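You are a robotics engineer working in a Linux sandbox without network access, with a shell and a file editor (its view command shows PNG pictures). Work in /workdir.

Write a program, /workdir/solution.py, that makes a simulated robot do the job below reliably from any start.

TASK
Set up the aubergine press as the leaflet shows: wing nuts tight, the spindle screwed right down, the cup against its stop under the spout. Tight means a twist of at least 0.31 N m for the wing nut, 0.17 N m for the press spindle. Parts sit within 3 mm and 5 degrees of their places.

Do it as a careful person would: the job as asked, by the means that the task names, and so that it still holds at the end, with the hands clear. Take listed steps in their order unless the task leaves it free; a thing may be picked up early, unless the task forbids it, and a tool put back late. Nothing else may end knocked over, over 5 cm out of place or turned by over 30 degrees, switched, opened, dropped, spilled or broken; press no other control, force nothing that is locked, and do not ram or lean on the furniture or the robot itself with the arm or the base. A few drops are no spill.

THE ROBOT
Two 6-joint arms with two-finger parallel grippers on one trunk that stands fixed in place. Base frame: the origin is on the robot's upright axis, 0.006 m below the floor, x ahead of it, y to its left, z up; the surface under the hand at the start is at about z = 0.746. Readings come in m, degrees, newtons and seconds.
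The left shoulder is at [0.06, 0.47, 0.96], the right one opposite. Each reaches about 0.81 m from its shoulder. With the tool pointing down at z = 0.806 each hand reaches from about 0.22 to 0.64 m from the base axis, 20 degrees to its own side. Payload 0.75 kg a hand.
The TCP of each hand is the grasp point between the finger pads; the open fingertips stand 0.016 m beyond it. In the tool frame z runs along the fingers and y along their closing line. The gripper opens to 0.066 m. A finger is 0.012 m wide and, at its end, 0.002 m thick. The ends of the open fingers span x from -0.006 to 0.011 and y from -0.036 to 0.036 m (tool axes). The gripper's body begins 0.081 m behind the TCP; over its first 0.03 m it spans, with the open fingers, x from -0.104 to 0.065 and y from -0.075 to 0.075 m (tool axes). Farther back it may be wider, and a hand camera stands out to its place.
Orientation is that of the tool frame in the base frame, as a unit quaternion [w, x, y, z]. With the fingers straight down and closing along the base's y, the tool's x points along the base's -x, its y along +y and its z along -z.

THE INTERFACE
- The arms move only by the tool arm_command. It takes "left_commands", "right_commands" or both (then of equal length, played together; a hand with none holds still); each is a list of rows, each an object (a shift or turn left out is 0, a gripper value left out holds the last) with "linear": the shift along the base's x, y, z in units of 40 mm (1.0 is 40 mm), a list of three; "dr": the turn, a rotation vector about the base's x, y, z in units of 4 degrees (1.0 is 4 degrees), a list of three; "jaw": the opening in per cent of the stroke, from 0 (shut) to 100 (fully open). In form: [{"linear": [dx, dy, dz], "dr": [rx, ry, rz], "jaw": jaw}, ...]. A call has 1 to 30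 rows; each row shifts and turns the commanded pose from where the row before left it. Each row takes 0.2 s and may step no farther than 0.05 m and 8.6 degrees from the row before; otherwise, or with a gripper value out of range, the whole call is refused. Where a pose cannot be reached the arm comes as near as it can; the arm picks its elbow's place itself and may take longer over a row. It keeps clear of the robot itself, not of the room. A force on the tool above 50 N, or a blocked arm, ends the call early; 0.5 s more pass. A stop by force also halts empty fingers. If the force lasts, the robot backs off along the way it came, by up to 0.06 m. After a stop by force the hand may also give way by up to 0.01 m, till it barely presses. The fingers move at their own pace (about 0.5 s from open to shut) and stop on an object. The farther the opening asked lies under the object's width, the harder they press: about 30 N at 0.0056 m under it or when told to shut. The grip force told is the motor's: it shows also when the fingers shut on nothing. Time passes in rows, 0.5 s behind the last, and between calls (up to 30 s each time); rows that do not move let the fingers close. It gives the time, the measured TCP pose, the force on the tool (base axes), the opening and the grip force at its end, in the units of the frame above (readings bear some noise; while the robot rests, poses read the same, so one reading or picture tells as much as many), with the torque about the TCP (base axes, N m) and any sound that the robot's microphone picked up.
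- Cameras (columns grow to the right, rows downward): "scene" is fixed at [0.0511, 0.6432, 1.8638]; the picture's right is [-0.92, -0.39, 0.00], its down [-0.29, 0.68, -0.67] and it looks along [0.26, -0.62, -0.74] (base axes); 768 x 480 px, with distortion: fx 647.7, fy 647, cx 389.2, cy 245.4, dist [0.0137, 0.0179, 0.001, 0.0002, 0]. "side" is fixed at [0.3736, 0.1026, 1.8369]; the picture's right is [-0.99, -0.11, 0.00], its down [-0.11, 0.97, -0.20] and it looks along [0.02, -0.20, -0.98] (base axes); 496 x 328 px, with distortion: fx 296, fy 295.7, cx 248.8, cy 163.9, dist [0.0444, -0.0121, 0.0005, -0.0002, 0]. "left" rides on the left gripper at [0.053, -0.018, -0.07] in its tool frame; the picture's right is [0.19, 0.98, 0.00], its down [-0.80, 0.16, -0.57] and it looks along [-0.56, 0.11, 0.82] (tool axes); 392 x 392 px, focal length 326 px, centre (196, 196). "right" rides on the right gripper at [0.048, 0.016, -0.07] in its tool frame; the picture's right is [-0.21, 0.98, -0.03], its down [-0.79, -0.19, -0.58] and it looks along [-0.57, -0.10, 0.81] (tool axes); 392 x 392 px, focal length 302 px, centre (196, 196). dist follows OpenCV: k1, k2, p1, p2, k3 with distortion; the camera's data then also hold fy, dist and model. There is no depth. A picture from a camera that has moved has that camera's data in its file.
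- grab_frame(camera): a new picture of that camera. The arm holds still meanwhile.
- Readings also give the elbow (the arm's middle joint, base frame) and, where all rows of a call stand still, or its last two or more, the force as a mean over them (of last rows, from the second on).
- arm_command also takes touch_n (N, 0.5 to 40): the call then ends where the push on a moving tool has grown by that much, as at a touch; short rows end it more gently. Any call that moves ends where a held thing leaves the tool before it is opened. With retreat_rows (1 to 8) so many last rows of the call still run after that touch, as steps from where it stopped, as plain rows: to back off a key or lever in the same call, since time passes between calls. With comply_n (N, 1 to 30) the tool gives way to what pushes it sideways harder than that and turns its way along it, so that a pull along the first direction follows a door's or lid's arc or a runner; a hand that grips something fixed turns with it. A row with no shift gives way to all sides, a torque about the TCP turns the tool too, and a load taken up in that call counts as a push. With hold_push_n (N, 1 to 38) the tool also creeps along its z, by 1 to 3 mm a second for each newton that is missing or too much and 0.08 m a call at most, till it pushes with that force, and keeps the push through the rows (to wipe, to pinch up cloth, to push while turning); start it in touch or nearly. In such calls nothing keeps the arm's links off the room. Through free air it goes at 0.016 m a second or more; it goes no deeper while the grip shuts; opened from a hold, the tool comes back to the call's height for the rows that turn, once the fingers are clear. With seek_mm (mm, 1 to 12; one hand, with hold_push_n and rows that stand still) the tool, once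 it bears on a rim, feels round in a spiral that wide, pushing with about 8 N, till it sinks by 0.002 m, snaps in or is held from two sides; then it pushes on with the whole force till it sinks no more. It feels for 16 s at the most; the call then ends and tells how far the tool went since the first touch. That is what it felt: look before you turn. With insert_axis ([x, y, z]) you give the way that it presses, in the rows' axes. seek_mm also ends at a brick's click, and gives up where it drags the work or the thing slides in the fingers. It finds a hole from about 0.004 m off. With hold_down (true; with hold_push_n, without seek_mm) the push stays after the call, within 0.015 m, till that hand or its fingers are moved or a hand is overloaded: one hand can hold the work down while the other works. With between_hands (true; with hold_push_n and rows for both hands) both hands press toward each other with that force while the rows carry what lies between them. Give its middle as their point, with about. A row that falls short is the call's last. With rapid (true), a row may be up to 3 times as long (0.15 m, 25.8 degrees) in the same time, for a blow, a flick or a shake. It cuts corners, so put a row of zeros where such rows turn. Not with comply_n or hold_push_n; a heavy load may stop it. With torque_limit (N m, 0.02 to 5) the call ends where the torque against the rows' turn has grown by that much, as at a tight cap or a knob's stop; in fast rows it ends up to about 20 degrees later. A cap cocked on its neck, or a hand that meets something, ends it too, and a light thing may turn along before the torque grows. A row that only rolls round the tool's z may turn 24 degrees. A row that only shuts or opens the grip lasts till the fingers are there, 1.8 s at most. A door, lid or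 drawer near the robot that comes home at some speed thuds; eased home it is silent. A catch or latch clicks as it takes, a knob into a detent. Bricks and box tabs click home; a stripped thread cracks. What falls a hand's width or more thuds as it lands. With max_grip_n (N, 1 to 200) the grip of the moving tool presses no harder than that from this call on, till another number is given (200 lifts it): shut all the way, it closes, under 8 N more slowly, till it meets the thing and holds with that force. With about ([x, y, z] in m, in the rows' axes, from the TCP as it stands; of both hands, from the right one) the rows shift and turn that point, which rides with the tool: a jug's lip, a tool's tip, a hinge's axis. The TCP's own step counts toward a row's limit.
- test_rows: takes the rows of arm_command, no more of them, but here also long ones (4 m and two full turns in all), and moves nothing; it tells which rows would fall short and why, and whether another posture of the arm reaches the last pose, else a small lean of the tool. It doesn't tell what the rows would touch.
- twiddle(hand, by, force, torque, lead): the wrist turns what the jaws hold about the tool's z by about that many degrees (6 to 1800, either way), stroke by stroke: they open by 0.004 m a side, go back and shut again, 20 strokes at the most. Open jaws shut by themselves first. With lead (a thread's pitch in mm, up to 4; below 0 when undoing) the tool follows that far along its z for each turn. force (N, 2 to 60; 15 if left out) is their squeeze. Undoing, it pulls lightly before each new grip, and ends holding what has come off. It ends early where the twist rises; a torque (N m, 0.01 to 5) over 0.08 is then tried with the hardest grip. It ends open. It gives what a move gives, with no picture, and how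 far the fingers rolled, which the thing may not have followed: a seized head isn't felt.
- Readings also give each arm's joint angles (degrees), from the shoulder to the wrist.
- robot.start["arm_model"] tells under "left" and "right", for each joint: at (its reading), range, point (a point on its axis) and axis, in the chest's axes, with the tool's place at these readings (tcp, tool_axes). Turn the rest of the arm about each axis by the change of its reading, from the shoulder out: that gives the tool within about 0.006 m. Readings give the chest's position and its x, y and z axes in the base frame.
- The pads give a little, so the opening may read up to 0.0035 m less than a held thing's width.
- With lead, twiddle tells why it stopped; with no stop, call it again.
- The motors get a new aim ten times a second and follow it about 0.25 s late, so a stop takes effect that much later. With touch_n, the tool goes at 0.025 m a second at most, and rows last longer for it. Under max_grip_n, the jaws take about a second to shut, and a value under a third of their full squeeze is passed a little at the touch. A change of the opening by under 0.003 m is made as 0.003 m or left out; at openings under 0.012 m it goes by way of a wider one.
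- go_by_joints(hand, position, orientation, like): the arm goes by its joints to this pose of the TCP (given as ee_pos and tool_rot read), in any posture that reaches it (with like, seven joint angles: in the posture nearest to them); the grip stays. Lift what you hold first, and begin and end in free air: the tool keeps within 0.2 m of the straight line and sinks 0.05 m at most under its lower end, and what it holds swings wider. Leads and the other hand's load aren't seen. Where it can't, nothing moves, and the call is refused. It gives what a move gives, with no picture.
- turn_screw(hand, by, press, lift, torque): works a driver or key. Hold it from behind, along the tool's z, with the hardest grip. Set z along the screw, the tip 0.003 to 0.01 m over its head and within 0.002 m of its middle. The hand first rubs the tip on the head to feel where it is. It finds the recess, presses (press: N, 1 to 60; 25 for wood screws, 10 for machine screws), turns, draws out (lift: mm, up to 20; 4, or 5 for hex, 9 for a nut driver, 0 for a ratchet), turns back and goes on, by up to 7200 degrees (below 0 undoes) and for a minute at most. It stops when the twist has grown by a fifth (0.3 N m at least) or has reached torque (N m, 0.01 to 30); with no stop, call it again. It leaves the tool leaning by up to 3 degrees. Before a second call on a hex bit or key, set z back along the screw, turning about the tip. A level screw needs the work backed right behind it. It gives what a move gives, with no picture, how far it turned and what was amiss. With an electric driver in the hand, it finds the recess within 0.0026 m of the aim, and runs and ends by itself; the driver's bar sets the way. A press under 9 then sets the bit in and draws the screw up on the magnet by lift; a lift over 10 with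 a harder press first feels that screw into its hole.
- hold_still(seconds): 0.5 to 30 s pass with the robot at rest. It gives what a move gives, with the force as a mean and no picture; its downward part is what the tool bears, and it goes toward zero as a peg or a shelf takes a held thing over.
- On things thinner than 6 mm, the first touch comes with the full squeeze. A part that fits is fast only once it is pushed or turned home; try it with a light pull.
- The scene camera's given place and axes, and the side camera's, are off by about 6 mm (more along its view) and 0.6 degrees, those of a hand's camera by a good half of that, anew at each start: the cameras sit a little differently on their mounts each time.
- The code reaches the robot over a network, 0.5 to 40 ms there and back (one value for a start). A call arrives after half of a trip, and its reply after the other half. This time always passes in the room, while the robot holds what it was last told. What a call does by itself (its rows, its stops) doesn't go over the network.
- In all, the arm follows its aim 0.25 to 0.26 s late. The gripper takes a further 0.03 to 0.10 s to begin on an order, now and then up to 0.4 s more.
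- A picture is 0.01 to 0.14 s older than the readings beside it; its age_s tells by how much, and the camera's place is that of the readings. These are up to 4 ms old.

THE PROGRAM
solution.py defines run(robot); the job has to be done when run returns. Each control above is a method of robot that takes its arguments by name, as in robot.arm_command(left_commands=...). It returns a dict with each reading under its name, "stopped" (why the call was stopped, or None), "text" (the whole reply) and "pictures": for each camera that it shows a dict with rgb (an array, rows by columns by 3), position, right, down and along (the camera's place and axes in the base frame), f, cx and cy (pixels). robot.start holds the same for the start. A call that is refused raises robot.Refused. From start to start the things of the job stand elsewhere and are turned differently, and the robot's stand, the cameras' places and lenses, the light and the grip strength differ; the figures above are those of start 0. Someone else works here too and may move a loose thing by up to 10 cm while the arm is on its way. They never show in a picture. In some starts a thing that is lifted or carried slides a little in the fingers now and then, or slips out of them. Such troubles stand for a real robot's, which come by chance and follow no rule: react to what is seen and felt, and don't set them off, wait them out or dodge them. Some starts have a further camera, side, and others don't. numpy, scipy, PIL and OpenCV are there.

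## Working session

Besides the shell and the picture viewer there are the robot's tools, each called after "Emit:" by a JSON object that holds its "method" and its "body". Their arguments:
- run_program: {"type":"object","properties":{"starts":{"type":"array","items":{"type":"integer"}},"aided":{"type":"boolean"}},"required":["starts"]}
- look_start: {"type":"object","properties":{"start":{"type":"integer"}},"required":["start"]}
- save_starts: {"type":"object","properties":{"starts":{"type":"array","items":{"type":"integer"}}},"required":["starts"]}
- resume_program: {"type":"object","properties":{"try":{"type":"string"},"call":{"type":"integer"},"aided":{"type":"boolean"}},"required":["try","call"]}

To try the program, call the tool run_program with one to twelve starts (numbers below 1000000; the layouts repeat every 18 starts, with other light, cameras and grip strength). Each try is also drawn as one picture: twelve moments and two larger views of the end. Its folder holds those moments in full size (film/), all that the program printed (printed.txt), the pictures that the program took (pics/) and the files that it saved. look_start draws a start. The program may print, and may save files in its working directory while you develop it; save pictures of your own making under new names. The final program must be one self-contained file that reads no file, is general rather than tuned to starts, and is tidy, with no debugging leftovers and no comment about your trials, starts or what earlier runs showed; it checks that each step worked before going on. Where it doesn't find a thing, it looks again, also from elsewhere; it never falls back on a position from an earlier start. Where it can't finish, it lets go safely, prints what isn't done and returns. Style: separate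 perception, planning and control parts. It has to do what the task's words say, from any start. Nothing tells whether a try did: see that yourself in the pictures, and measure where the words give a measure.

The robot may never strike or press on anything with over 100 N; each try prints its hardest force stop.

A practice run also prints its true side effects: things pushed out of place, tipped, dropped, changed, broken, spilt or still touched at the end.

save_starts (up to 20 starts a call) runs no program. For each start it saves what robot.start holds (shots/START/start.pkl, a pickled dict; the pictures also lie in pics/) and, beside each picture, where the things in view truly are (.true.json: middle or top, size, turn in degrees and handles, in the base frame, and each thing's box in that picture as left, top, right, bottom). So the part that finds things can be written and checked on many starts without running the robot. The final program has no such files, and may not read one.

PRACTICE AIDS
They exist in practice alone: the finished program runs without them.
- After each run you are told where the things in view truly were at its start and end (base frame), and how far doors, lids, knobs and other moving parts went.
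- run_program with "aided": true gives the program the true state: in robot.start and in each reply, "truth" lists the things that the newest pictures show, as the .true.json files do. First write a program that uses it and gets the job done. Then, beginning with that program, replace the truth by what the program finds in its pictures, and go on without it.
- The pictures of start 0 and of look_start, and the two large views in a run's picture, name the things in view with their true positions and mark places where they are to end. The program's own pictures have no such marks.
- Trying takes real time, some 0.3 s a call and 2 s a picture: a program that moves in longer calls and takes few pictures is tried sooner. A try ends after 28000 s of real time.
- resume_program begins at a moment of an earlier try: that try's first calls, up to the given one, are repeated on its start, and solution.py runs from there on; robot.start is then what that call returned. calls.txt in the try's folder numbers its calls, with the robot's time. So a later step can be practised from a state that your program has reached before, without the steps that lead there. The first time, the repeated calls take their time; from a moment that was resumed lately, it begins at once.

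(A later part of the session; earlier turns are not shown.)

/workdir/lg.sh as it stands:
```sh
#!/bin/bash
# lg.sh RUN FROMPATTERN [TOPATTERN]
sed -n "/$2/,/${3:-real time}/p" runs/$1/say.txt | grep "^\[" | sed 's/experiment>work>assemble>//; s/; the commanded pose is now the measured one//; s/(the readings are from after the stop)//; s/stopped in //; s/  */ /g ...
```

```bash
cd /workdir && ls runs | tail -12; ./lg.sh 023_start28 "=====" | grep -v "sweep" | head -70 | cut -c1-220; sed -n '/^def press_home/,/^def wrench/p' src_v22/h_job.py; sed -n '/def press/,/def jaws/p' src_v22/g_control.py
```

```text
019_start12
020_start12
021_start12
022_start18
022_start21
022_start22
022_start24
022_start26
022_start28
022_start34
022_start35
023_start28
[1128] ===== second nut 0
[1128] STANCE right [39. 36.49] 36
[1131] fit#0 nut [1131] q0.74 n125 d [0.2 0.02 0.13] [-0. -0. 4.84]
[1131] fit#1 nut [1131] q0.38 n130 d [ 0.1 -0.24 0.19] [ 0. 0. -2.43]
[1131] fit#2 nut [1131] q0.38 n119 d [ 0.35 -0.74 0.19] [ 0. -0. 18.21]
[1131] fit#3 nut [1131] q0.36 n110 d [-0.84 1. -0.42] [-0. -0. 5.07]
[1131] STROKE False 215 [574.58 -89.54 914.33] 54 [0.575, -0.09, 0.924] yaw -126.0 tilt 0 z [0.913, 0.935]
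[1146] fit#4 nut [1146] q0.78 n120 d [ 0.5 -0.07 -0.32] [ 0. 0. 14.08]
[1146] fit#5 nut [1146] q0.78 n120 d [ 0.47 -0.09 -0.29] [ 0. 0. -30.78]
[1146] fit#6 nut [1146] q0.32 n126 d [ 0.08 0. -0.07] [-0. -0. 8.61]
[1146] fit#7 nut [1146] q0.35 n136 d [ 0.17 0.04 -0.22] [-0. -0. 3.3]
[1146] STROKE True 134 [575.08 -89.61 913.71] 156 [0.575, -0.09, 0.924] yaw 156.0 tilt 0 z [0.913, 0.934]
[1152] set 116: [117.51 17.03 12.03]
[1153] press 4 N: 111 r 18.8 z 12.5 yaw 156.0 [ 0. 0. -0.] [ 0.13 -0.03 -0.21 0.14 -0.03 0.07]
[1154] press 8 N: 110 r 18.8 z 12.7 yaw 156.0 [12. -2. -3.] [ 0.69 -0.12 -0.25 0.85 -0.72 -0.46]
[1155] press 12 N: 106 r 18.0 z 13.4 yaw 153.0 [1. 7. 2.] [ 1.25 -0.23 -0.37 0.69 -0.88 -0.24]
[1156] press 16 N: 104 r 17.9 z 13.9 yaw 152.0 [16. 1. -2.] [ 1.79 -0.22 -0.66 0.55 -1.44 0.06]
[1157] press 21 N: 100 r 17.9 z 15.0 yaw 148.0 [17. 2. 1.] [ 2.27 -0.31 -0.76 0.46 -1.75 0.43]
[1158] press 26 N: 81 r 48.7 z 26.9 yaw 143.0 [ 8. -3. -4.] [ 0.06 -0.25 -0.4 0.59 -0.19 -0.34]
[1162] fit#8 nut [1162] q0.76 n131 d [0.18 0.05 0.33] [ 0. 0. 21.37]
[1162] fit#9 nut [1162] q0.76 n131 d [0.13 0.04 0.35] [ 0. 0. -23.31]
[1162] fit#10 nut [1162] q0.34 n134 d [0.07 0.26 0.4 ] [-0. 0. 12.51]
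[1162] fit#11 nut [1162] q0.33 n128 d [0.07 0.1 0.32] [ 0. 0. -12.99]
[1162] STROKE False 124 [575.27 -89.56 913.94] 143 [0.575, -0.09, 0.924] yaw 143.0 tilt 0 z [0.913, 0.934]
[1171] fit#12 nut [1171] q0.78 n133 d [-0.23 0.07 -0.22] [ 0. 0. 11.31]
[1171] fit#13 nut [1171] q0.79 n133 d [-0.25 0.04 -0.21] [ 0. 0. -33.37]
[1171] fit#14 nut [1171] q0.36 n130 d [-0.3 0.12 -0.26] [ 0. -0. 24.3]
[1171] fit#15 nut [1171] q0.38 n136 d [-0.41 0.22 -0.22] [-0. -0. 15.95]
[1171] STROKE True 124 [575.04 -89.48 913.68] 143 [0.575, -0.09, 0.924] yaw 143.0 tilt 0 z [0.913, 0.934]
[1177] set 106: [113.22 16.94 10.37]
[1178] press 4 N: 110 r 16.8 z 11.1 yaw 143.0 [-1. 1. -2.] [ 0.08 -0.07 -0.1 0.42 -0.23 -0.55]
[1179] press 8 N: 102 r 19.9 z 12.7 yaw 143.0 [ 3. -2. -2.] [-0.01 -0.11 -0.25 0.22 -0.43 -0.04]
[1180] press 12 N: 99 r 18.4 z 13.9 yaw 143.0 [5. 2. 0.] [ 0.71 -0.17 -0.48 0.13 -1.04 0.07]
[1181] press 16 N: 97 r 16.0 z 14.5 yaw 143.0 [10. 4. 2.] [ 1.05 -0.28 -0.61 0.08 -1.72 0.48]
[1182] press 21 N: 94 r 13.5 z 15.3 yaw 142.0 [15. 2. 1.] [ 1.22 -0.33 -0.82 0.62 -2.14 -0.12]
[1186] fit#16 nut [1186] q0.78 n136 d [ 0.32 -0.16 0.14] [ 0. 0. 12.09]
[1186] fit#17 nut [1186] q0.58 n120 d [ 0.36 -0.05 0.16] [ 0. 0. -19.26]
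[1186] fit#18 nut [1186] q0.36 n135 d [-0.08 -0.01 0.31] [-0. -0. 1.35]
[1186] fit#19 nut [1186] q0.37 n136 d [0.11 0.35 0.07] [-0. -0. 14.65]
[1186] STROKE False 124 [575.36 -89.65 913.77] 142 [0.575, -0.09, 0.924] yaw 142.0 tilt 0 z [0.913, 0.934]
[1196] fit#20 nut [1196] q0.39 n136 d [-0.18 0.69 -0.1 ] [-0. -0. 1.9]
[1196] fit#21 nut [1196] q0.77 n131 d [-0.18 0.41 0.04] [ 0. 0. -1.09]
[1196] fit#22 nut [1196] q0.44 n112 d [-0.37 0.66 -0.11] [-0. -0. 1.67]
[1196] fit#23 nut [1196] q0.36 n125 d [-0.26 0.67 0.03] [-0. -0. 5.16]
[1196] STROKE True 124 [575.17 -89.23 913.67] 142 [0.575, -0.09, 0.924] yaw 142.0 tilt 0 z [0.913, 0.934]
[1204] set 106: [109.27 17.83 12.45]
[1205] press 4 N: 108 r 17.8 z 12.6 yaw 142.0 [-1. 0. -2.] [ 0.09 -0.07 -0.13 0.46 -0.34 -0.46]
[1206] press 8 N: 101 r 17.9 z 15.2 yaw 142.0 [10. 0. -4.] [ 0.32 -0.15 0.02 -0.22 -0.73 0.2 ]
[1207] press 12 N: 99 r 16.6 z 16.3 yaw 142.0 [12. 0. -0.] [ 0.62 -0.13 -0.53 0.45 -1.04 -0.33]
[1208] press 16 N: 85 r 14.7 z 21.3 yaw 142.0 [13. 2. -3.] [ 0.83 -0.16 -0.49 0.39 -0.9 -0.2 ]
[1212] fit#24 nut [1212] q0.77 n134 d [ 0.02 -0.14 0.11] [ 0. 0. 21.23]
[1212] fit#25 nut [1212] q0.77 n134 d [-0.01 -0.17 0.13] [ 0. 0. -23.57]
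[1212] fit#26 nut [1212] q0.36 n134 d [-0.08 0.06 0.17] [-0. 0. 13.26]
[1212] fit#27 nut [1212] q0.35 n129 d [ 0.05 -0.06 0.03] [ 0. 0. -11.48]
[1212] STROKE False 123 [575.19 -89.37 913.71] 142 [0.575, -0.09, 0.924] yaw 142.0 tilt 0 z [0.913, 0.934]
[1221] fit#28 nut [1221] q0.78 n134 d [ 0.03 0.03 -0.18] [ 0. 0. 11.82]
[1221] fit#29 nut [1221] q0.78 n133 d [ 0.1 0.05 -0.2 ] [ 0. 0. -33.08]
[1221] fit#30 nut [1221] q0.38 n128 d [-0.14 0.02 -0.14] [-0. -0. 23.38]
[1221] fit#31 nut [1221] q0.35 n136 d [-0.16 0.43 -0.17] [-0. -0. 9.85]
[1221] STROKE True 124 [575.22 -89.34 913.49] 142 [0.575, -0.09, 0.924] yaw 142.0 tilt 0 z [0.913, 0.934]
[1227] set 106: [111.52 18.28 10.79]
[1228] press 4 N: 106 r 17.5 z 11.7 yaw 142.0 [-1. 1. -2.] [ 0.13 -0.15 0.01 0.15 -0.1 -0.18]
[1229] press 8 N: 100 r 17.7 z 13.1 yaw 142.0 [-1. 2. 0.] [ 0.2 -0.09 -0.38 0.58 -0.25 -0.38]
[1230] press 12 N: 98 r 16.0 z 14.0 yaw 142.0 [6. 2. 1.] [ 0.66 -0.17 -0.5 0.35 -1.09 -0.14]
[1231] press 16 N: 94 r 11.6 z 14.9 yaw 142.0 [5. 4. 3.] [ 1.16 -0.33 -0.54 0.08 -1.61 0.38]
[1235] fit#32 nut [1235] q0.79 n136 d [ 0.13 -0.13 0.14] [ 0. -0. 11.67]
[1235] fit#33 nut [1235] q0.79 n136 d [ 0.08 -0.17 0.18] [ 0. -0. -33.03]
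[1235] fit#34 nut [1235] q0.34 n128 d [ 0.14 -0.02 0.04] [-0. 0. 21.53]
[1235] fit#35 nut [1235] q0.34 n136 d [-0.12 0.38 0.18] [-0. -0. 14.26]
[1235] STROKE False 123 [575.35 -89.47 913.59] 141 [0.575, -0.09, 0.924] yaw 142.0 tilt 0 z [0.913, 0.934]
def press_home(arm, nut, stance):
    """Pushes ever harder on a wing that has stuck; tells whether it bore the whole force far enough out."""
    first = angle = poke_place(nut, stance, arm.tool)[0]
    for share in (0.3, 0.5, 0.7, 0.85, 1.0, 1.0):
        force = share * WING_FORCE * along(stance.heading + angle - WING_LEAD - 90 * DEG)
        try:
            arm.press(poke_pose(nut, stance, angle), force)
        except Halted:
            return False
        angle, radius, height = poke_place(nut, stance, arm.tool)
        say("   press %.0f N: %.0f r %.1f z %.1f" % (share * WING_FORCE, angle / DEG, radius, height), (tr("nut", nut.pose.p) + "]").split("]")[1][:11], np.round(arm.link.reply[arm.hand + "_force"] @ rot_z(bearing(-force))), (arm.aim + arm.band(arm.q)[0] - arm.q) / DEG)
        if first - angle > 40 * DEG or not (14.5 < radius < 23 and 7 < height < 18):
            return False
    return True


def wrench(arm, spindle, stance):
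    def press(self, goal, force):
        """Pushes with this force on something that holds the fingers' end at the goal."""
        q = self.rig.joints(self.hand, goal)
        lead = self.give(q, force)
        lead *= min(1.0, LONGEST_LEAD / norm(jacobian(self.hand, q)[:3] @ lead))
        self.send([q - self.band(q)[0] + lead], rest=2)

    def jaws(self, opening, force=200):
```

```bash
cd /workdir && for r in 21 22 24 26 28 35; do echo "== $r"; ./lg.sh 022_start$r "===== first nut" "===== spindle" | grep -E "STANCE|STROKE True|press|set |TIGHT" | cut -c1-170 | head -40; done
```

```text
== 21
[561] fit#174 press [555, 557, 559] q0.38 n22 d [ 0.16 -0.02 -0.5 ] [-0. 0. -0.01]
[587] fit#176 press [585, 587] q0.72 n392 d [-0.49 0.55 -0.11] [ 0. -0. 0.12]
[587] STANCE left [ 51. -42.18] -42
[838] STROKE True 153 [566.92 10.75 921.22] 76 [0.567, 0.009, 0.932] yaw -105.0 tilt 0 z [0.92, 0.943]
[847] press 9 N: 134 r 12.7 z 15.6 yaw -105.0 [ 8. 3. -5.] [-1.53 -0.23 -0.13 0.42 0.32 -0.39]
[851] STROKE True 153 [566.83 10.76 921.33] 76 [0.567, 0.009, 0.932] yaw -105.0 tilt 0 z [0.92, 0.943]
[859] press 9 N: 130 r 13.6 z 17.5 yaw -105.0 [ 6. 1. -2.] [-1.25 0.09 -0.35 0.03 0.15 -0.38]
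[863] STROKE True 152 [566.97 10.77 921.39] 75 [0.567, 0.009, 0.932] yaw -105.0 tilt 0 z [0.92, 0.943]
[871] press 9 N: 126 r 19.8 z 9.3 yaw -107.0 [ 7. 0. -6.] [-0.84 -0.14 -1.19 -0.17 0.64 -0.16]
[872] press 15 N: 120 r 20.5 z 12.1 yaw -110.0 [20. -4. -5.] [-1.17 -0.06 -1.16 -0.76 -0.2 0.77]
[873] press 21 N: 115 r 19.6 z 15.6 yaw -115.0 [29. -4. -4.] [-1.39 0.09 -1.33 0.1 -0.75 -0.54]
[874] press 26 N: 91 r 30.5 z 30.6 yaw -116.0 [10. -0. -3.] [-0.01 0.34 -0.35 -0.51 -0.45 0.66]
[878] STROKE True 145 [566.63 10.86 921.15] 65 [0.567, 0.009, 0.932] yaw -116.0 tilt 0 z [0.92, 0.943]
[910] STROKE True 144 [566.82 10.58 921.18] 64 [0.567, 0.009, 0.932] yaw -116.0 tilt 0 z [0.92, 0.943]
[991] STROKE True 140 [567.06 10.55 921.12] 59 [0.567, 0.009, 0.932] yaw -122.0 tilt 0 z [0.92, 0.943]
[999] press 9 N: 115 r 20.4 z 11.4 yaw -122.0 [11. 0. -6.] [-0.29 -0.35 -0.42 -0.45 -0.18 0.31]
[1000] press 15 N: 115 r 17.8 z 13.9 yaw -123.0 [20. -1. -2.] [-0.46 -0.01 -0.95 0.25 -0.81 -0.41]
[1001] press 21 N: 115 r 16.5 z 14.6 yaw -123.0 [27. 1. -2.] [-0.68 -0.09 -1.08 0.24 -1.38 -0.23]
[1002] press 26 N: 113 r 16.0 z 15.6 yaw -123.0 [44. -1. -6.] [-0.82 -0.16 -1.07 0.29 -1.91 -0.55]
[1003] press 30 N: 111 r 14.9 z 16.0 yaw -123.0 [35. 2. -0.] [-0.8 -0.2 -1.42 -0.39 -1.83 0.59]
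[1004] press 30 N: 111 r 14.8 z 16.1 yaw -124.0 [48. 1. -3.] [-0.62 -0.07 -1.59 0.6 -1.77 -0.62]
[1007] TIGHT first nut [-0.63 0.92 -7.57] [0.567, 0.009, 0.932] yaw -124.0 tilt 0 z [0.92, 0.943]
[1012] fit#285 press [1010, 1012] q0.78 n90 d [0.15 0.45 0.52] [ 0. -0. -0.07]
[1087] fit#311 press [1080, 1083, 1085] q0.74 n131 d [ 0.06 -0.58 -0.81] [-0. -0. -0.11]
[1112] fit#313 press [1110, 1112] q0.73 n103 d [-0.07 -0.61 -0.2 ] [-0. 0. -0.04]
[1112] STANCE right [24. 31.68] 32
[1356] STROKE True 144 [ 542.73 -171.75 922.24] 137 [0.543, -0.171, 0.932] yaw -43.0 tilt 0 z [0.92, 0.943]
[1364] press 9 N: 128 r 16.5 z 16.4 yaw -44.0 [25. -5. -6.] [ 0.62 0.7 -1.29 0.62 0.04 -0.19]
[1365] press 15 N: 123 r 17.6 z 17.7 yaw -44.0 [30. -5. -4.] [ 1. 0.51 -1.02 0.58 -1.17 -0.2 ]
[1366] press 21 N: 88 r 28.4 z 29.3 yaw -45.0 [11. -3. -1.] [ 0.01 0.64 -0.22 0.03 -0.34 0.07]
[1370] STROKE True 143 [ 543.14 -171.71 922.14] 135 [0.543, -0.171, 0.932] yaw -45.0 tilt 0 z [0.92, 0.943]
[1378] press 9 N: 126 r 17.1 z 13.8 yaw -45.0 [20. -3. -5.] [ 0.5 0.4 -1.24 0.72 -0.03 -0.16]
[1379] press 15 N: 126 r 17.2 z 14.8 yaw -45.0 [23. -3. -4.] [ 0.96 0.3 -1.18 0.66 -1.15 0.13]
[1380] press 21 N: 125 r 17.3 z 14.9 yaw -45.0 [37. -4. -6.] [ 1.29 0.26 -1.43 0.85 -1.96 -0.02]
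[1381] press 26 N: 121 r 17.0 z 15.4 yaw -47.0 [34. -1. -2.] [ 1.43 0.25 -1.65 1.15 -2.24 -0.21]
[1382] STOPPED row 3 (right hand): the force on the tool passed its limit at 50 N tighten>screw_nut>press_home>press
[1387] STROKE True 140 [ 543.51 -171.48 921.8 ] 132 [0.543, -0.171, 0.932] yaw -48.0 tilt 0 z [0.92, 0.943]
[1395] press 9 N: 122 r 19.4 z 15.2 yaw -48.0 [19. -4. -4.] [ 0.32 0.39 -0.87 0.26 -0.6 0.01]
[1396] press 15 N: 122 r 19.2 z 15.5 yaw -49.0 [31. -4. -7.] [ 0.54 0.51 -1.38 0.36 -1.24 0.03]
[1397] press 21 N: 121 r 18.9 z 16.1 yaw -49.0 [45. -3. -8.] [ 0.79 0.43 -1.48 0.47 -2.18 -0.06]
== 22
[638] fit#192 press [633, 635, 637] q0.42 n39 d [ 0.9 -0.01 0.2 ] [ 0. 0. -0.06]
[663] fit#194 press [661, 663] q0.80 n169 d [0.14 0.65 0.22] [-0. 0. -0.14]
[663] STANCE right [54. 40.78] 41
[889] STROKE True 215 [591.21 -11.72 927.36] 63 [0.591, -0.013, 0.94] yaw -118.0 tilt 0 z [0.929, 0.951]
[897] press 9 N: 193 r 19.3 z 13.4 yaw -118.0 [21. 14. 3.] [ 2.74 -0. 0.33 0.14 0.34 0.16]
[898] press 15 N: 191 r 19.3 z 13.2 yaw -119.0 [20. -0. -1.] [ 4.25 0.12 0.29 0.59 1.1 -0.38]
[899] press 21 N: 190 r 19.4 z 13.2 yaw -120.0 [34. 15. 3.] [ 5.97 0.09 0.43 0.75 1.76 -0.28]
[900] press 26 N: 185 r 19.2 z 13.4 yaw -124.0 [32. 7. 0.] [ 6.96 0.01 0.72 0.92 1.66 -0.25]
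[901] press 30 N: 185 r 19.2 z 13.5 yaw -124.0 [30. 8. 0.] [ 7.09 -0.13 0.85 0.87 1.55 -0.2 ]
[902] press 30 N: 185 r 19.2 z 13.4 yaw -124.0 [31. 7. -1.] [ 7.09 -0.19 1.01 1.06 1.34 -0.34]
[905] TIGHT first nut [-0.33 -1.2 -8.53] [0.591, -0.013, 0.94] yaw -124.0 tilt 0 z [0.929, 0.951]
[910] fit#251 press [908, 910] q0.66 n48 d [ 0.12 -0.64 -0.35] [-0. 0. -0.09]
[981] fit#277 press [975, 978, 980] q0.60 n54 d [-0.4 -0.12 0.85] [-0. -0. -0.2]
[1007] fit#279 press [1005, 1007] q0.75 n496 d [-0.01 -0.41 -0.55] [0. 0. 0.22]
[1007] STANCE right [24. 29.12] 29
[1195] STROKE True 125 [ 561.73 -190.14 928.77] 109 [0.563, -0.192, 0.94] yaw 109.0 tilt 0 z [0.929, 0.951]
[1204] press 9 N: 81 r 12.7 z 25.9 yaw 108.0 [21. 6. -6.] [-0.12 1.04 -0.36 -0.08 0.03 -0.12]
[1208] STROKE True 124 [ 561.94 -190.2 928.85] 108 [0.563, -0.192, 0.94] yaw 108.0 tilt 0 z [0.929, 0.951]
[1217] press 9 N: 101 r 19.8 z 18.4 yaw 107.0 [31. 7. -6.] [-0.74 1.01 -1.36 -0.88 -0.16 0.18]
[1221] STROKE True 123 [ 562.23 -189.98 928.78] 107 [0.563, -0.192, 0.94] yaw 107.0 tilt 0 z [0.929, 0.951]
[1231] press 9 N: 68 r 11.2 z 26.4 yaw 105.0 [20. 9. -5.] [-0.16 1.19 -0.58 -0.07 0.35 -0.06]
[1235] STROKE True 123 [ 562.28 -189.87 928.45] 106 [0.563, -0.192, 0.94] yaw 105.0 tilt 0 z [0.929, 0.951]
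[1245] press 9 N: 70 r 11.2 z 26.3 yaw 104.0 [18. 9. -5.] [-0.22 1.2 -0.58 -0. 0.22 -0.24]
[1249] STROKE True 122 [ 562.35 -190.17 928.2 ] 104 [0.563, -0.192, 0.94] yaw 104.0 tilt 0 z [0.929, 0.951]
[1258] press 9 N: 66 r 10.9 z 26.4 yaw 104.0 [20. 8. -5.] [-0.15 1.21 -0.59 -0.07 0.34 -0.17]
[1262] STROKE True 122 [ 562.52 -190.21 928.46] 104 [0.563, -0.192, 0.94] yaw 104.0 tilt 0 z [0.929, 0.951]
[1270] press 9 N: 97 r 23.6 z 10.5 yaw 103.0 [ 28. 6. -13.] [-1.24 0.12 -1.16 -1.07 -0.13 -0.14]
[1274] STROKE True 121 [ 562.42 -190.13 928.44] 103 [0.563, -0.192, 0.94] yaw 103.0 tilt 0 z [0.929, 0.951]
[1283] press 9 N: 96 r 23.5 z 10.0 yaw 102.0 [ 26. 7. -13.] [-1.37 -0. -1.03 -0.76 -0.24 -0.23]
[1287] STROKE True 121 [ 562.19 -190.27 928.52] 103 [0.563, -0.192, 0.94] yaw 102.0 tilt 0 z [0.929, 0.951]
[1296] press 9 N: 96 r 23.5 z 10.4 yaw 102.0 [27. 6. -7.] [-1.35 0.13 -1.22 -0.92 0. -0.08]
[1300] STROKE True 120 [ 562.22 -190.1 928.31] 102 [0.563, -0.192, 0.94] yaw 102.0 tilt 0 z [0.929, 0.951]
[1309] press 9 N: 95 r 23.2 z 10.6 yaw 101.0 [28. 6. -7.] [-1.23 0.16 -1.21 -1.37 -0. 0.3 ]
[1313] STROKE True 120 [ 562.11 -190.12 928.51] 102 [0.563, -0.192, 0.94] yaw 101.0 tilt 0 z [0.929, 0.951]
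[1321] press 9 N: 95 r 23.3 z 11.3 yaw 101.0 [25. 5. -6.] [-1.26 0.28 -1.33 -1.24 0.21 0.15]
[1325] STROKE True 120 [ 562.33 -190.1 928.25] 102 [0.563, -0.192, 0.94] yaw 101.0 tilt 0 z [0.929, 0.951]
[1334] press 9 N: 78 r 16.0 z 23.4 yaw 100.0 [16. 7. -3.] [-0.74 0.97 -0.62 -0.36 0.24 -0.07]
[1338] STROKE True 119 [ 562.19 -190.16 928.35] 101 [0.563, -0.192, 0.94] yaw 100.0 tilt 0 z [0.929, 0.951]
[1347] press 9 N: 94 r 23.2 z 10.2 yaw 100.0 [25. 7. -8.] [-1.34 0.12 -1.22 -1.15 0.09 0.14]
[1351] STROKE True 119 [ 562.6 -190.14 928.37] 101 [0.563, -0.192, 0.94] yaw 100.0 tilt 0 z [0.929, 0.951]
== 24
[373] fit#123 press [367, 369, 371] q0.57 n46 d [-0.26 0.69 -0.12] [-0. 0. -0.17]
[397] fit#125 press [395, 397] q0.80 n437 d [ 0.67 -1. 0.12] [ 0. -0. 0.24]
[397] STANCE left [ 36. -38.38] -38
[669] STROKE True 175 [553.96 78.38 927.8 ] 110 [0.557, 0.078, 0.937] yaw 110.0 tilt 0 z [0.925, 0.949]
[677] press 9 N: 153 r 16.6 z 11.5 yaw 109.0 [ 8. 2. -3.] [-1.82 0.06 -0.89 -0.94 1.1 0.22]
[678] press 15 N: 150 r 17.7 z 11.9 yaw 106.0 [18. -6. -6.] [-3.12 0.1 -0.95 -1.09 0.26 -0.38]
[679] press 21 N: 147 r 18.1 z 11.9 yaw 105.0 [ 29. -10. -9.] [-4.23 0.1 -1.1 -1.61 -0.22 0.06]
[680] press 26 N: 146 r 18.2 z 12.0 yaw 104.0 [32. -8. -9.] [-5.01 0.14 -1.32 -1.83 -0.61 -0.05]
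[681] press 30 N: 143 r 18.1 z 12.3 yaw 102.0 [ 41. -15. -10.] [-5.82 0.09 -1.38 -1.98 -0.91 -0.02]
[682] press 30 N: 143 r 18.0 z 12.2 yaw 102.0 [ 45. -15. -10.] [-5.61 0.02 -1.22 -2.17 -1.38 0.27]
[685] TIGHT first nut [-1.67 1.43 -6.57] [0.557, 0.078, 0.937] yaw 102.0 tilt 0 z [0.925, 0.949]
[690] fit#194 press [688, 690] q0.80 n109 d [-0.61 1.13 0.22] [-0. 0. -0.07]
[771] fit#239 press [765, 768, 770] q0.54 n54 d [ 0.45 -0.39 -0.5 ] [0. 0. 0.08]
[793] fit#241 press [791, 793] q0.71 n260 d [ 0.44 -1.63 -0.1 ] [-0. -0. -0.19]
[793] STANCE right [33. 36.31] 36
[1058] STROKE True 184 [ 555.61 -105.56 927.41] 17 [0.558, -0.105, 0.937] yaw -162.0 tilt 0 z [0.925, 0.949]
[1066] press 9 N: 167 r 16.8 z 13.0 yaw -163.0 [ 6. 17. 4.] [ 2.19 -0.22 0.33 0.89 -0.28 -0.33]
[1067] press 15 N: 163 r 16.3 z 13.3 yaw -166.0 [12. 22. 4.] [ 3.5 -0.18 0.19 1.68 -0.02 -0.36]
[1068] press 21 N: 161 r 16.1 z 13.4 yaw -167.0 [18. 11. 1.] [ 4.95 -0.12 -0.13 2.02 0.14 -0.07]
[1069] press 26 N: 159 r 16.2 z 13.5 yaw -169.0 [23. 9. -0.] [ 6.01 -0.13 -0.24 2.16 -0.03 0.31]
[1070] press 30 N: 159 r 16.3 z 13.6 yaw -169.0 [34. -7. -7.] [ 7.06 -0.13 -0.34 2.44 -0.28 -0.17]
[1071] press 30 N: 159 r 16.3 z 13.6 yaw -169.0 [33. -6. -8.] [ 7.05 -0.13 -0.35 2.42 -0.31 -0.15]
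[1074] TIGHT second nut [-0.55 0.09 -7.06] [0.558, -0.105, 0.937] yaw -169.0 tilt 0 z [0.925, 0.949]
[1079] fit#310 press [1077, 1079] q0.75 n450 d [-0.34 0.27 -0.04] [-0. -0. -0.03]
== 26
[434] fit#128 press [428, 430, 432] q0.43 n37 d [-1.44 0.34 0.78] [ 0. -0. 0.09]
[460] fit#130 press [458, 460] q0.75 n218 d [-0.04 -0.5 -0.02] [ 0. -0. 0.18]
[460] STANCE left [ 45. -42.01] -42
[723] STROKE True 186 [561.1 18.79 917.5 ] 121 [0.557, 0.016, 0.928] yaw 121.0 tilt 0 z [0.917, 0.939]
[731] press 9 N: 166 r 15.6 z 9.6 yaw 120.0 [ 7. 21. 2.] [-2.49 -0.8 0.86 -0.49 -0.32 -0.01]
[732] press 15 N: 157 r 16.2 z 8.2 yaw 115.0 [10. 23. 0.] [-3.79 -0.73 0.43 -1.2 0.36 -0.06]
[733] press 21 N: 156 r 16.2 z 8.2 yaw 115.0 [14. 28. -0.] [-5.42 -0.76 0.1 -0.65 0.29 -0.43]
[734] press 26 N: 155 r 16.2 z 8.2 yaw 114.0 [17. 29. -0.] [-6.46 -0.69 -0.28 -0.79 0.72 -0.17]
[735] STOPPED row 3 (left hand): the arm was blocked tighten>screw_nut>press_home>press
[740] STROKE True 180 [561.2 18.6 917.65] 113 [0.557, 0.016, 0.928] yaw 113.0 tilt 0 z [0.917, 0.939]
[748] press 9 N: 160 r 16.6 z 12.0 yaw 113.0 [6. 8. 0.] [-2.28 -0.26 0.07 -0.57 0.24 0.03]
[749] press 15 N: 155 r 16.9 z 11.7 yaw 113.0 [14. 2. -2.] [-3.62 -0.28 -0. -1.42 0.3 0.59]
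[750] press 21 N: 155 r 16.8 z 11.8 yaw 113.0 [16. 15. -0.] [-5.05 -0.25 -0.33 -1.58 0.36 0.23]
[751] press 26 N: 154 r 16.8 z 11.8 yaw 113.0 [25. 1. -4.] [-6.12 -0.28 -0.4 -1.9 0.34 0.51]
[752] press 30 N: 153 r 16.7 z 11.8 yaw 112.0 [23. 22. 0.] [-7.29 -0.28 -0.71 -1.15 0.57 -0.63]
[753] press 30 N: 153 r 16.7 z 11.8 yaw 112.0 [26. 12. -1.] [-7.25 -0.27 -0.74 -1.09 0.49 -0.69]
[756] TIGHT first nut [-1.41 0.82 -6.5 ] [0.557, 0.016, 0.928] yaw 112.0 tilt 0 z [0.917, 0.939]
[761] fit#203 press [759, 761] q0.78 n255 d [ 0.04 0.24 -0.04] [-0. 0. 0.06]
[828] fit#229 press [822, 825, 827] q0.65 n48 d [ 0.01 -0.25 -0.21] [ 0. -0. -0.02]
[852] fit#231 press [850, 852] q0.65 n57 d [-0.7 -0.2 0.75] [-0. -0. -0.08]
[852] STANCE right [24. 33.15] 33
[1105] STROKE True 191 [ 546.46 -152.53 918.14] 23 [0.541, -0.153, 0.928] yaw -156.0 tilt 0 z [0.917, 0.939]
[1113] press 9 N: 179 r 17.5 z 13.3 yaw -157.0 [11. 11. 6.] [ 1.94 -0.12 0.4 1.69 -0.09 -0.62]
[1114] press 15 N: 176 r 17.6 z 13.5 yaw -159.0 [16. 9. 3.] [ 3.38 -0.05 0.34 2.09 0.09 -0.2 ]
[1115] press 21 N: 175 r 17.9 z 13.8 yaw -161.0 [ 21. -11. -8.] [ 4.87 -0.09 0.45 2.68 -0.06 -0.09]
[1116] press 26 N: 173 r 18.0 z 13.9 yaw -163.0 [28. 7. -0.] [ 5.97 -0.09 0.43 3.07 -0.07 0.04]
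[1117] press 30 N: 173 r 18.2 z 13.9 yaw -163.0 [32. -3. -3.] [ 7.05 -0.02 0.25 3.58 0.08 -0.5 ]
[1118] press 30 N: 173 r 18.2 z 13.9 yaw -164.0 [32. 2. -1.] [ 7.1 -0.03 0.24 3.42 0.05 -0.38]
[1121] TIGHT second nut [-0.4 -0.17 -6.49] [0.541, -0.153, 0.928] yaw -164.0 tilt 0 z [0.917, 0.939]
[1126] fit#300 press [1124, 1126] q0.81 n346 d [ 0.49 -0.12 0.03] [-0. -0. -0.12]
== 28
[523] fit#155 press [518, 520, 522] q0.53 n48 d [ 1.14 0.55 -0.46] [ 0. 0. -0.12]
[547] fit#157 press [545, 547] q0.78 n348 d [1.32 0.27 0.83] [0. 0. 0.06]
[547] STANCE left [ 42. -36.58] -37
[777] STROKE True 158 [581.36 82.67 914.8 ] 88 [0.581, 0.08, 0.924] yaw 88.0 tilt 0 z [0.913, 0.934]
[785] press 9 N: 136 r 19.5 z 9.5 yaw 88.0 t [14. -5. -7.] [-1.23 -0.22 -0.76 -0.69 0.05 0.41]
[786] press 15 N: 132 r 19.8 z 10.5 yaw 86.0 t [22. -5. -5.] [-2. -0.16 -1. -0.37 -0.77 -0.33]
[787] press 21 N: 128 r 20.0 z 12.3 yaw 83.0 t [30. -4. -6.] [-2.53 -0.03 -1.41 -0.53 -1.14 -0.43]
[788] press 26 N: 125 r 19.7 z 13.4 yaw 80.0 t [38. -5. -6.] [-2.63 -0.01 -1.64 -1.24 -1.46 0.09]
[789] press 30 N: 85 r 47.8 z 34.6 yaw 75.0 t [11. -4. -4.] [-0.14 0.12 0. -0.44 -0.56 0.12]
[793] STROKE True 148 [581.39 82.56 914.66] 75 [0.581, 0.08, 0.924] yaw 75.0 tilt 0 z [0.913, 0.934]
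[801] press 9 N: 126 r 19.5 z 9.8 yaw 75.0 t [18. -5. -6.] [-0.84 -0.38 -0.56 -0.36 -0.12 -0.16]
[802] press 15 N: 125 r 18.9 z 10.6 yaw 75.0 t [28. -4. -4.] [-1.12 -0.11 -1.32 -0.79 -0.67 0.48]
[803] press 21 N: 125 r 18.9 z 10.9 yaw 75.0 t [34. -2. -5.] [-1.58 -0.18 -1.53 -1.11 -1.3 0.52]
[804] press 26 N: 123 r 18.9 z 11.2 yaw 75.0 t [32. -2. -3.] [-2.03 -0.2 -1.8 -0.29 -1.57 -0.47]
[805] press 30 N: 122 r 18.7 z 11.7 yaw 74.0 t [37. -1. -4.] [-2.2 -0.24 -1.93 -0.61 -2.11 -0.26]
[806] press 30 N: 122 r 18.6 z 11.8 yaw 74.0 t [35. 0. -4.] [-1.97 -0.19 -2.04 -1.03 -2.05 0.38]
[809] TIGHT first nut [-1.36 0.35 -6.83] [0.581, 0.08, 0.924] yaw 74.0 tilt 0 z [0.913, 0.934]
[814] fit#222 press [812, 814] q0.82 n619 d [-0.28 0.06 0.02] [ 0. 0. -0.04]
[882] fit#248 press [876, 879, 881] q0.42 n39 d [ 0.61 -0.49 -0.26] [0. 0. 0.04]
[908] fit#250 press [906, 908] q0.85 n158 d [-0.77 -1. -0.69] [ 0. 0. -0.16]
[908] STANCE right [39. 36.44] 36
[1143] STROKE True 154 [574.6 -89.46 913.73] 156 [0.575, -0.09, 0.924] yaw 155.0 tilt 0 z [0.913, 0.934]
[1151] press 9 N: 129 r 17.0 z 13.3 yaw 155.0 [18. -4. -6.] [ 1.01 -0.07 -0.62 0.71 -0.17 -0.24]
[1152] press 15 N: 128 r 17.2 z 14.0 yaw 155.0 [28. -5. -7.] [ 1.63 -0.02 -0.96 0.59 -0.86 0.15]
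[1153] press 21 N: 122 r 17.4 z 15.1 yaw 151.0 [20. 2. -2.] [ 2.04 -0.06 -1.23 1.03 -1.19 -0.07]
[1154] press 26 N: 88 r 38.5 z 30.2 yaw 148.0 [10. -2. -3.] [ 0.05 0.17 -0.45 0.51 -0.43 -0.34]
[1158] STROKE True 148 [575.05 -89.4 913.69] 147 [0.575, -0.09, 0.924] yaw 148.0 tilt 0 z [0.913, 0.934]
[1166] press 9 N: 121 r 21.2 z 11.0 yaw 147.0 [15. -4. -6.] [ 0.58 -0.07 -1.03 0.04 0.06 0.25]
[1167] press 15 N: 121 r 18.9 z 14.8 yaw 147.0 [35. -5. -7.] [ 0.87 0.18 -1.21 0.36 -1.1 0.03]
[1168] press 21 N: 87 r 31.8 z 31.3 yaw 147.0 [-2. 1. -1.] [ 0.01 0.18 -0. 0.19 -0.22 -0.22]
[1172] STROKE True 148 [575.29 -89.41 913.76] 147 [0.575, -0.09, 0.924] yaw 147.0 tilt 0 z [0.913, 0.934]
[1211] STROKE True 147 [575.25 -89.2 913.52] 147 [0.575, -0.09, 0.924] yaw 147.0 tilt 0 z [0.913, 0.934]
[1236] STROKE True 147 [575.5 -89.42 913.37] 146 [0.575, -0.09, 0.924] yaw 147.0 tilt 0 z [0.913, 0.934]
[1244] press 9 N: 114 r 12.5 z 20.0 yaw 147.0 [15. 1. -5.] [ 0.77 0.21 -0.36 0.65 0.07 -0.34]
[1248] STROKE True 147 [575.65 -89.34 913.15] 146 [0.575, -0.09, 0.924] yaw 147.0 tilt 0 z [0.913, 0.934]
[1256] press 9 N: 122 r 21.2 z 9.9 yaw 147.0 [15. -3. -6.] [ 0.59 0.01 -1.52 0.16 0.81 -0.09]
[1257] press 15 N: 122 r 19.3 z 15.3 yaw 147.0 [28. -4. -4.] [ 0.85 0.29 -1.32 0.53 -1.04 0.02]
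[1258] press 21 N: 121 r 19.3 z 15.4 yaw 146.0 [27. -2. -2.] [ 1.23 0.18 -1.51 0.66 -1.78 0.03]
[1259] press 26 N: 120 r 19.0 z 15.7 yaw 146.0 [36. -3. -3.] [ 1.55 0.07 -1.6 0.44 -2.35 0.38]
[1260] press 30 N: 116 r 18.3 z 17.2 yaw 143.0 [41. -2. -2.] [ 1.77 0.09 -1.9 0.28 -2.31 0.65]
== 35
[388] fit#123 press [382, 384, 386] q0.61 n54 d [0.28 0.57 0.05] [-0. 0. -0.17]
[411] fit#125 press [409, 411] q0.71 n103 d [ 0.08 -0.11 0.66] [0. 0. 0.19]
[411] STANCE left [ 42. -37.86] -38
[653] STROKE True 118 [569.22 73.98 920.13] 32 [0.569, 0.072, 0.93] yaw -148.0 tilt 0 z [0.919, 0.941]
[662] press 9 N: 68 r 13.9 z 24.0 yaw -149.0 [14. 7. -0.] [ 0.89 0.72 -0.44 0. 0.48 0.67]
[666] STROKE True 117 [569.27 73.88 920.12] 31 [0.569, 0.072, 0.93] yaw -149.0 tilt 0 z [0.919, 0.941]
[676] press 9 N: 70 r 19.7 z 26.1 yaw -149.0 [17. 6. 1.] [ 1.75 0.95 -0.42 0.34 0.58 0.64]
[680] STROKE True 117 [569.4 73.87 919.91] 31 [0.569, 0.072, 0.93] yaw -149.0 tilt 0 z [0.919, 0.941]
[689] press 9 N: 76 r 21.9 z 24.3 yaw -149.0 [18. 6. 0.] [ 1.9 0.78 -0.26 0.61 0.16 0.34]
[693] STROKE True 117 [569.57 73.94 919.89] 31 [0.569, 0.072, 0.93] yaw -149.0 tilt 0 z [0.919, 0.941]
[703] press 9 N: 71 r 21.4 z 26.5 yaw -149.0 [18. 7. -0.] [ 1.88 0.79 -0.01 0.51 0.25 0.27]
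[707] STROKE True 117 [569.27 74.08 920. ] 31 [0.569, 0.072, 0.93] yaw -149.0 tilt 0 z [0.919, 0.941]
[717] press 9 N: -12 r 8.4 z 24.8 yaw -150.0 [14. 12. -3.] [ 0.13 1.19 -1.04 -0.32 0.58 0.52]
[721] STROKE True 117 [569.1 74.05 920.23] 31 [0.569, 0.072, 0.93] yaw -150.0 tilt 0 z [0.919, 0.941]
[731] press 9 N: -3 r 8.3 z 24.5 yaw -150.0 [ 8. 10. -1.] [ 0.18 1.07 -0.83 -0.12 0.47 0.46]
[735] STROKE True 116 [569.15 74.34 920.27] 29 [0.569, 0.072, 0.93] yaw -150.0 tilt 0 z [0.919, 0.941]
[745] press 9 N: -16 r 10.5 z 27.0 yaw -150.0 [13. 15. -4.] [ 0.3 1.3 -0.85 -0.53 0.48 0.71]
[749] STROKE True 116 [569.05 74.46 920.24] 30 [0.569, 0.072, 0.93] yaw -150.0 tilt 0 z [0.919, 0.941]
[759] press 9 N: -8 r 7.8 z 25.0 yaw -151.0 [13. 14. -3.] [ 0.08 1.1 -0.7 0.12 0.12 0.26]
[763] STROKE True 116 [568.87 74.48 920.29] 29 [0.569, 0.072, 0.93] yaw -151.0 tilt 0 z [0.919, 0.941]
[773] press 9 N: -7 r 8.9 z 25.4 yaw -151.0 [14. 14. -3.] [ 0.2 1.09 -0.71 -0.2 0.31 0.4 ]
[777] STROKE True 116 [568.99 74.45 920.62] 29 [0.569, 0.072, 0.93] yaw -151.0 tilt 0 z [0.919, 0.941]
[787] press 9 N: -20 r 11.3 z 27.1 yaw -151.0 [15. 17. -3.] [ 0.08 1.25 -0.74 -0.16 0.5 0.15]
[791] STROKE True 115 [568.9 74.36 920.26] 29 [0.569, 0.072, 0.93] yaw -151.0 tilt 0 z [0.919, 0.941]
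[800] press 9 N: 86 r 23.2 z 13.6 yaw -152.0 [16. 4. -5.] [ 1.85 0.03 -0.64 0.36 0.34 0.49]
[804] STROKE True 115 [568.89 74.14 920.25] 28 [0.569, 0.072, 0.93] yaw -152.0 tilt 0 z [0.919, 0.941]
[814] press 9 N: 87 r 22.5 z 16.4 yaw -153.0 [19. 8. -9.] [ 1.72 0.51 -1.07 0.86 0.73 0.12]
[815] press 15 N: 87 r 22.5 z 16.3 yaw -153.0 [ 25. 5. -10.] [ 2.44 0.2 -0.78 1.44 -0.04 -0.34]
[816] press 21 N: 86 r 22.4 z 16.2 yaw -153.0 [ 29. 6. -10.] [ 3.32 0.18 -1.1 1.7 -0.21 -0.2 ]
[817] press 26 N: 86 r 22.3 z 16.1 yaw -153.0 [35. 6. -8.] [ 4.07 0.05 -1.02 1.92 -0.8 0.03]
[818] press 30 N: 84 r 22.5 z 15.8 yaw -153.0 [34. 1. -5.] [ 4.87 -0.03 -1.21 1.79 -0.91 0.54]
[819] press 30 N: 84 r 22.6 z 15.8 yaw -154.0 [29. -3. -3.] [ 5.01 0.04 -1.37 1.77 -0.64 0.64]
[822] TIGHT first nut [-1.17 0.37 -7.29] [0.569, 0.072, 0.93] yaw -154.0 tilt 0 z [0.919, 0.941]
[827] fit#234 press [825, 827] q0.78 n175 d [ 0.3 -0.15 -0.29] [0. 0. 0.06]
[894] fit#260 press [888, 891, 893] q0.49 n39 d [ 0.52 -0.66 -0.51] [0. 0. 0.03]
[918] fit#262 press [916, 918] q0.77 n375 d [-0.44 -1.01 -0.39] [ 0. 0. -0.2]
[918] STANCE right [33. 35.84] 36
[1149] STROKE True 102 [ 565.37 -104.25 919.8 ] 84 [0.566, -0.105, 0.93] yaw 84.0 tilt 0 z [0.919, 0.941]
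[1158] press 9 N: -19 r 14.5 z 29.6 yaw 83.0 t [14. 18. -4.] [ 0.01 1.36 -0.39 -0.22 0.2 0.28]
[1162] STROKE True 102 [ 565.63 -103.93 919.7 ] 84 [0.566, -0.105, 0.93] yaw 83.0 tilt 0 z [0.919, 0.941]
```

```bash
cd /workdir && ls -la exp; grep -l -E "hold_push_n|torque_limit|twiddle" -r exp src* dev tmp/*.py 2>/dev/null; ls runs; ls *.md notes* 2>/dev/null; cat dev/wrap.py
```

```text
total 68
drwxr-xr-x  2 agent agent 4096 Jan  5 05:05 .
drwxr-xr-x 12 agent agent 4096 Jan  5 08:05 ..
-rw-r--r--  1 agent agent  283 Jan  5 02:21 all.py
-rw-r--r--  1 agent agent 3224 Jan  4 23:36 e1.py
-rw-r--r--  1 agent agent 2289 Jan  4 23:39 e2.py
-rw-r--r--  1 agent agent 2655 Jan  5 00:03 e3.py
-rw-r--r--  1 agent agent  213 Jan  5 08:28 n1.py
-rw-r--r--  1 agent agent  246 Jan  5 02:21 nut.py
-rw-r--r--  1 agent agent 1648 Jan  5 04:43 s1.py
-rw-r--r--  1 agent agent 3628 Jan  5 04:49 s2.py
-rw-r--r--  1 agent agent  994 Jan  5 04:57 s3.py
-rw-r--r--  1 agent agent  530 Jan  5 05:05 s4.py
-rw-r--r--  1 agent agent 1653 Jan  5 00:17 tour.py
-rw-r--r--  1 agent agent  366 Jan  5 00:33 x1.py
-rw-r--r--  1 agent agent 1197 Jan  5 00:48 x2.py
-rw-r--r--  1 agent agent 1243 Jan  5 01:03 x3.py
-rw-r--r--  1 agent agent 1846 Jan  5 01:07 x4.py
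exp/x4.py
src_v14/h_job.py
002_start14
003_start0
004_start0
004_start1
004_start2
004_start7
005_start0
005_start1
006_start0
007_start0
007_start3
008_start1
008_start13
008_start14
008_start3
009_start1
010_start1
011_start1
013_start0
013_start10
013_start13
013_start15
013_start2
013_start3
013_start4
013_start5
013_start7
013_start9
014_start0
014_start10
014_start11
014_start12
014_start16
014_start17
014_start4
014_start5
014_start6
014_start8
014_start9
015_start12
016_start12
017_start12
018_start12
019_start12
020_start12
021_start12
022_start18
022_start21
022_start22
022_start24
022_start26
022_start28
022_start34
022_start35
023_start28


# ---- development wrapper ----
import pickle,time,base64,zlib,traceback
np.set_printoptions(precision=2,suppress=True,linewidth=220)
DEV=dict(calls=[],fits=[],views={},n=0,job=None,t0=time.time())
def _pt(t): return (t.kind,t.pose.p.copy(),t.pose.r.copy(),t.scale)
def _tp(t): return Thing(t[0],Pose(t[1],t[2]),t[3])
def _snap(j):
    return dict(mounts={k:(m.p,m.r) for k,m in j.rig.mounts.items()},errors={k:e.copy() for k,e in j.rig.errors.items()},table=j.rig.table,
        things={k:_pt(t) for k,t in j.scene.things.items()},held={k:_pt(t) for k,t in j.scene.held.items()},
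        arms={h:{k:(v.copy() if hasattr(v,'copy') else v) for k,v in vars(a).items() if k not in('link','rig')} for h,a in j.arms.items()},fixed=list(j.fixed_cameras),loose=set(j.scene.loose),origins={h:(n,p.p,p.r) for h,(n,p) in j.origins.items()})
def _restore(j,s):
    j.rig.mounts={k:Pose(*m) for k,m in s['mounts'].items()}; j.rig.errors=s['errors']; j.rig.table=s['table']
    j.scene.things.update({k:_tp(t) for k,t in s['things'].items()}); j.scene.held.update({k:_tp(t) for k,t in s['held'].items()})
    for h,a in j.arms.items(): vars(a).update(s['arms'][h])
    j.fixed_cameras=s['fixed']; j.scene.loose=s.get('loose',set(PARTS)); j.origins={h:(o[0],Pose(*o[1:])) for h,o in s.get('origins',{}).items()}
_LOG=open('say.txt','w')
def say(*a): print('[%d]'%DEV['n'],*a,flush=True,file=_LOG)
class _Robot:
    def __init__(s,r,start=None): s.r=r; s.start=start or r.start; s.Refused=r.Refused
    def __getattr__(s,name):
        def f(**k):
            if DEV['calls'] and DEV['job']:
                a=DEV['calls'][-1]['state']['arms']; st=DEV['calls'][-1]['state']=_snap(DEV['job'])
                for h in a: st['arms'][h]={**a[h],'bias':st['arms'][h]['bias']}
            DEV['n']+=1
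            where='>'.join(f.name for f in traceback.extract_stack()[4:-1] if f.name not in('call','send','<listcomp>'))
            try: r=getattr(s.r,name)(**k)
            except s.Refused as e: say('REFUSED',name,e); raise
            if r.get('stopped'): say('STOPPED',r['stopped'],where)
            if r.get('truth'): DEV['truth']={**DEV.get('truth',{}),'now':r['truth']}
            for l in r['text'].splitlines():
                if 'sound' in l or 'heard' in l: say('SOUND',l,where)
            small={**r,'pictures':{n:{a:b for a,b in p.items() if a!='rgb'} for n,p in (r.get('pictures') or {}).items()}}
            DEV['calls'].append(dict(n=DEV['n'],name=name,args=k,reply=small,where=where,state=_snap(DEV['job'])))
            return r
        return f
_vi=View.__init__
def _view_init(s,*a):
    _vi(s,*a); s.n=DEV['n']; DEV['views'][s.n]=(s.name,s.joints,s.openings)
View.__init__=_view_init
_fi=EdgeFit.__init__
def _fit_init(s,rig,guess,views,spread,others=(),hand=None):
    _fi(s,rig,guess,views,spread,others,hand)
    DEV['fits'].append(dict(n=DEV['n'],guess=_pt(guess),thing=_pt(s.thing),views=[v.n for v in views],spread=spread,others=[_pt(o) for o in others],hand=hand,quality=s.quality,count=s.count))
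    if len(views)<9: say('  fit#%d'%(len(DEV['fits'])-1),guess.kind,hand or '',[v.n for v in views],'q%.2f n%d'%(s.quality,s.count),'d',s.change[:3]/MM,s.change[3:6]/DEG)
EdgeFit.__init__=_fit_init
def run(robot):
    R=pickle.loads(zlib.decompress(base64.b64decode(RESUME))) if RESUME else None
    if R: R=R[min(R,key=lambda c:abs(c-robot.start['clock']))]
    j=DEV['job']=(globals().get('Job') or Skills)(_Robot(robot,R and {**R['reply'],**{k:v for k,v in robot.start.items()},'pictures':{}}))
    if R: _restore(j,R['state']); DEV['n']=R['n']
    try: experiment(j)
    except Exception as e: say(traceback.format_exc()); print('FAILED',DEV['n'],repr(e),'>'.join(f.name for f in traceback.extract_tb(e.__traceback__)[2:]))
    finally:
        say('real time %.0f s, cpu %.0f s'%(time.time()-DEV['t0'],time.process_time()))
        pickle.dump({k:DEV[k] for k in('calls','fits','views')},open('log.pkl','wb'))
TN={'basket':'basket','plunger':'plunger','tube':'tube','crossbar':'crossbar','nut':'nut','spindle':'spindle','cup':'cup','block':'block'}
def tr(kind,near=None):
    T=[t for t in DEV.get('truth',{}).get('now',[]) if kind in t['name']]
    if near is not None and T: T=[min(T,key=lambda t:norm(np.array([*t['centre'][:2],t['foot_top_z'][0]])-near))]
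    return ' ; '.join('%s yaw %s tilt %s z %s'%(t['centre'],t['yaw'],t['tilt'],t['foot_top_z'])+''.join(' %s=%s'%kv for kv in t.items() if kv[0] not in('name','centre','yaw','tilt','foot_top_z','size')) for t in T)
def self_text(a):
    r=a.link.reply; return 'head %.1f F %s T %s roll %.2f open %.1f'%(a.heading/DEG,r[a.hand+'_force'],r[a.hand+'_ft_torque'],-a.tool.r[:,2]@r[a.hand+'_ft_torque'],a.opening/MM)
def rng(j,h,tool,c):
    ok=lambda a: strain(j.rig.joints(h,tool.turned(a*DEG*UP,c)))<math.inf
    lo=hi=0
    while ok(lo-3) and lo>-180: lo-=3
    while ok(hi+3) and hi<180: hi+=3
    return lo,hi
def rep(j,h,tag,kind='nut',i=0):
    a=j.arms[h]; r=j.link.reply
    say(tag,tr(kind).split(';')[i],'F',r[h+'_force'],'T',r[h+'_ft_torque'],'open %.1f'%(a.opening/MM),'aim-q',(a.aim+a.band(a.q)[0]-a.q)/DEG)
```

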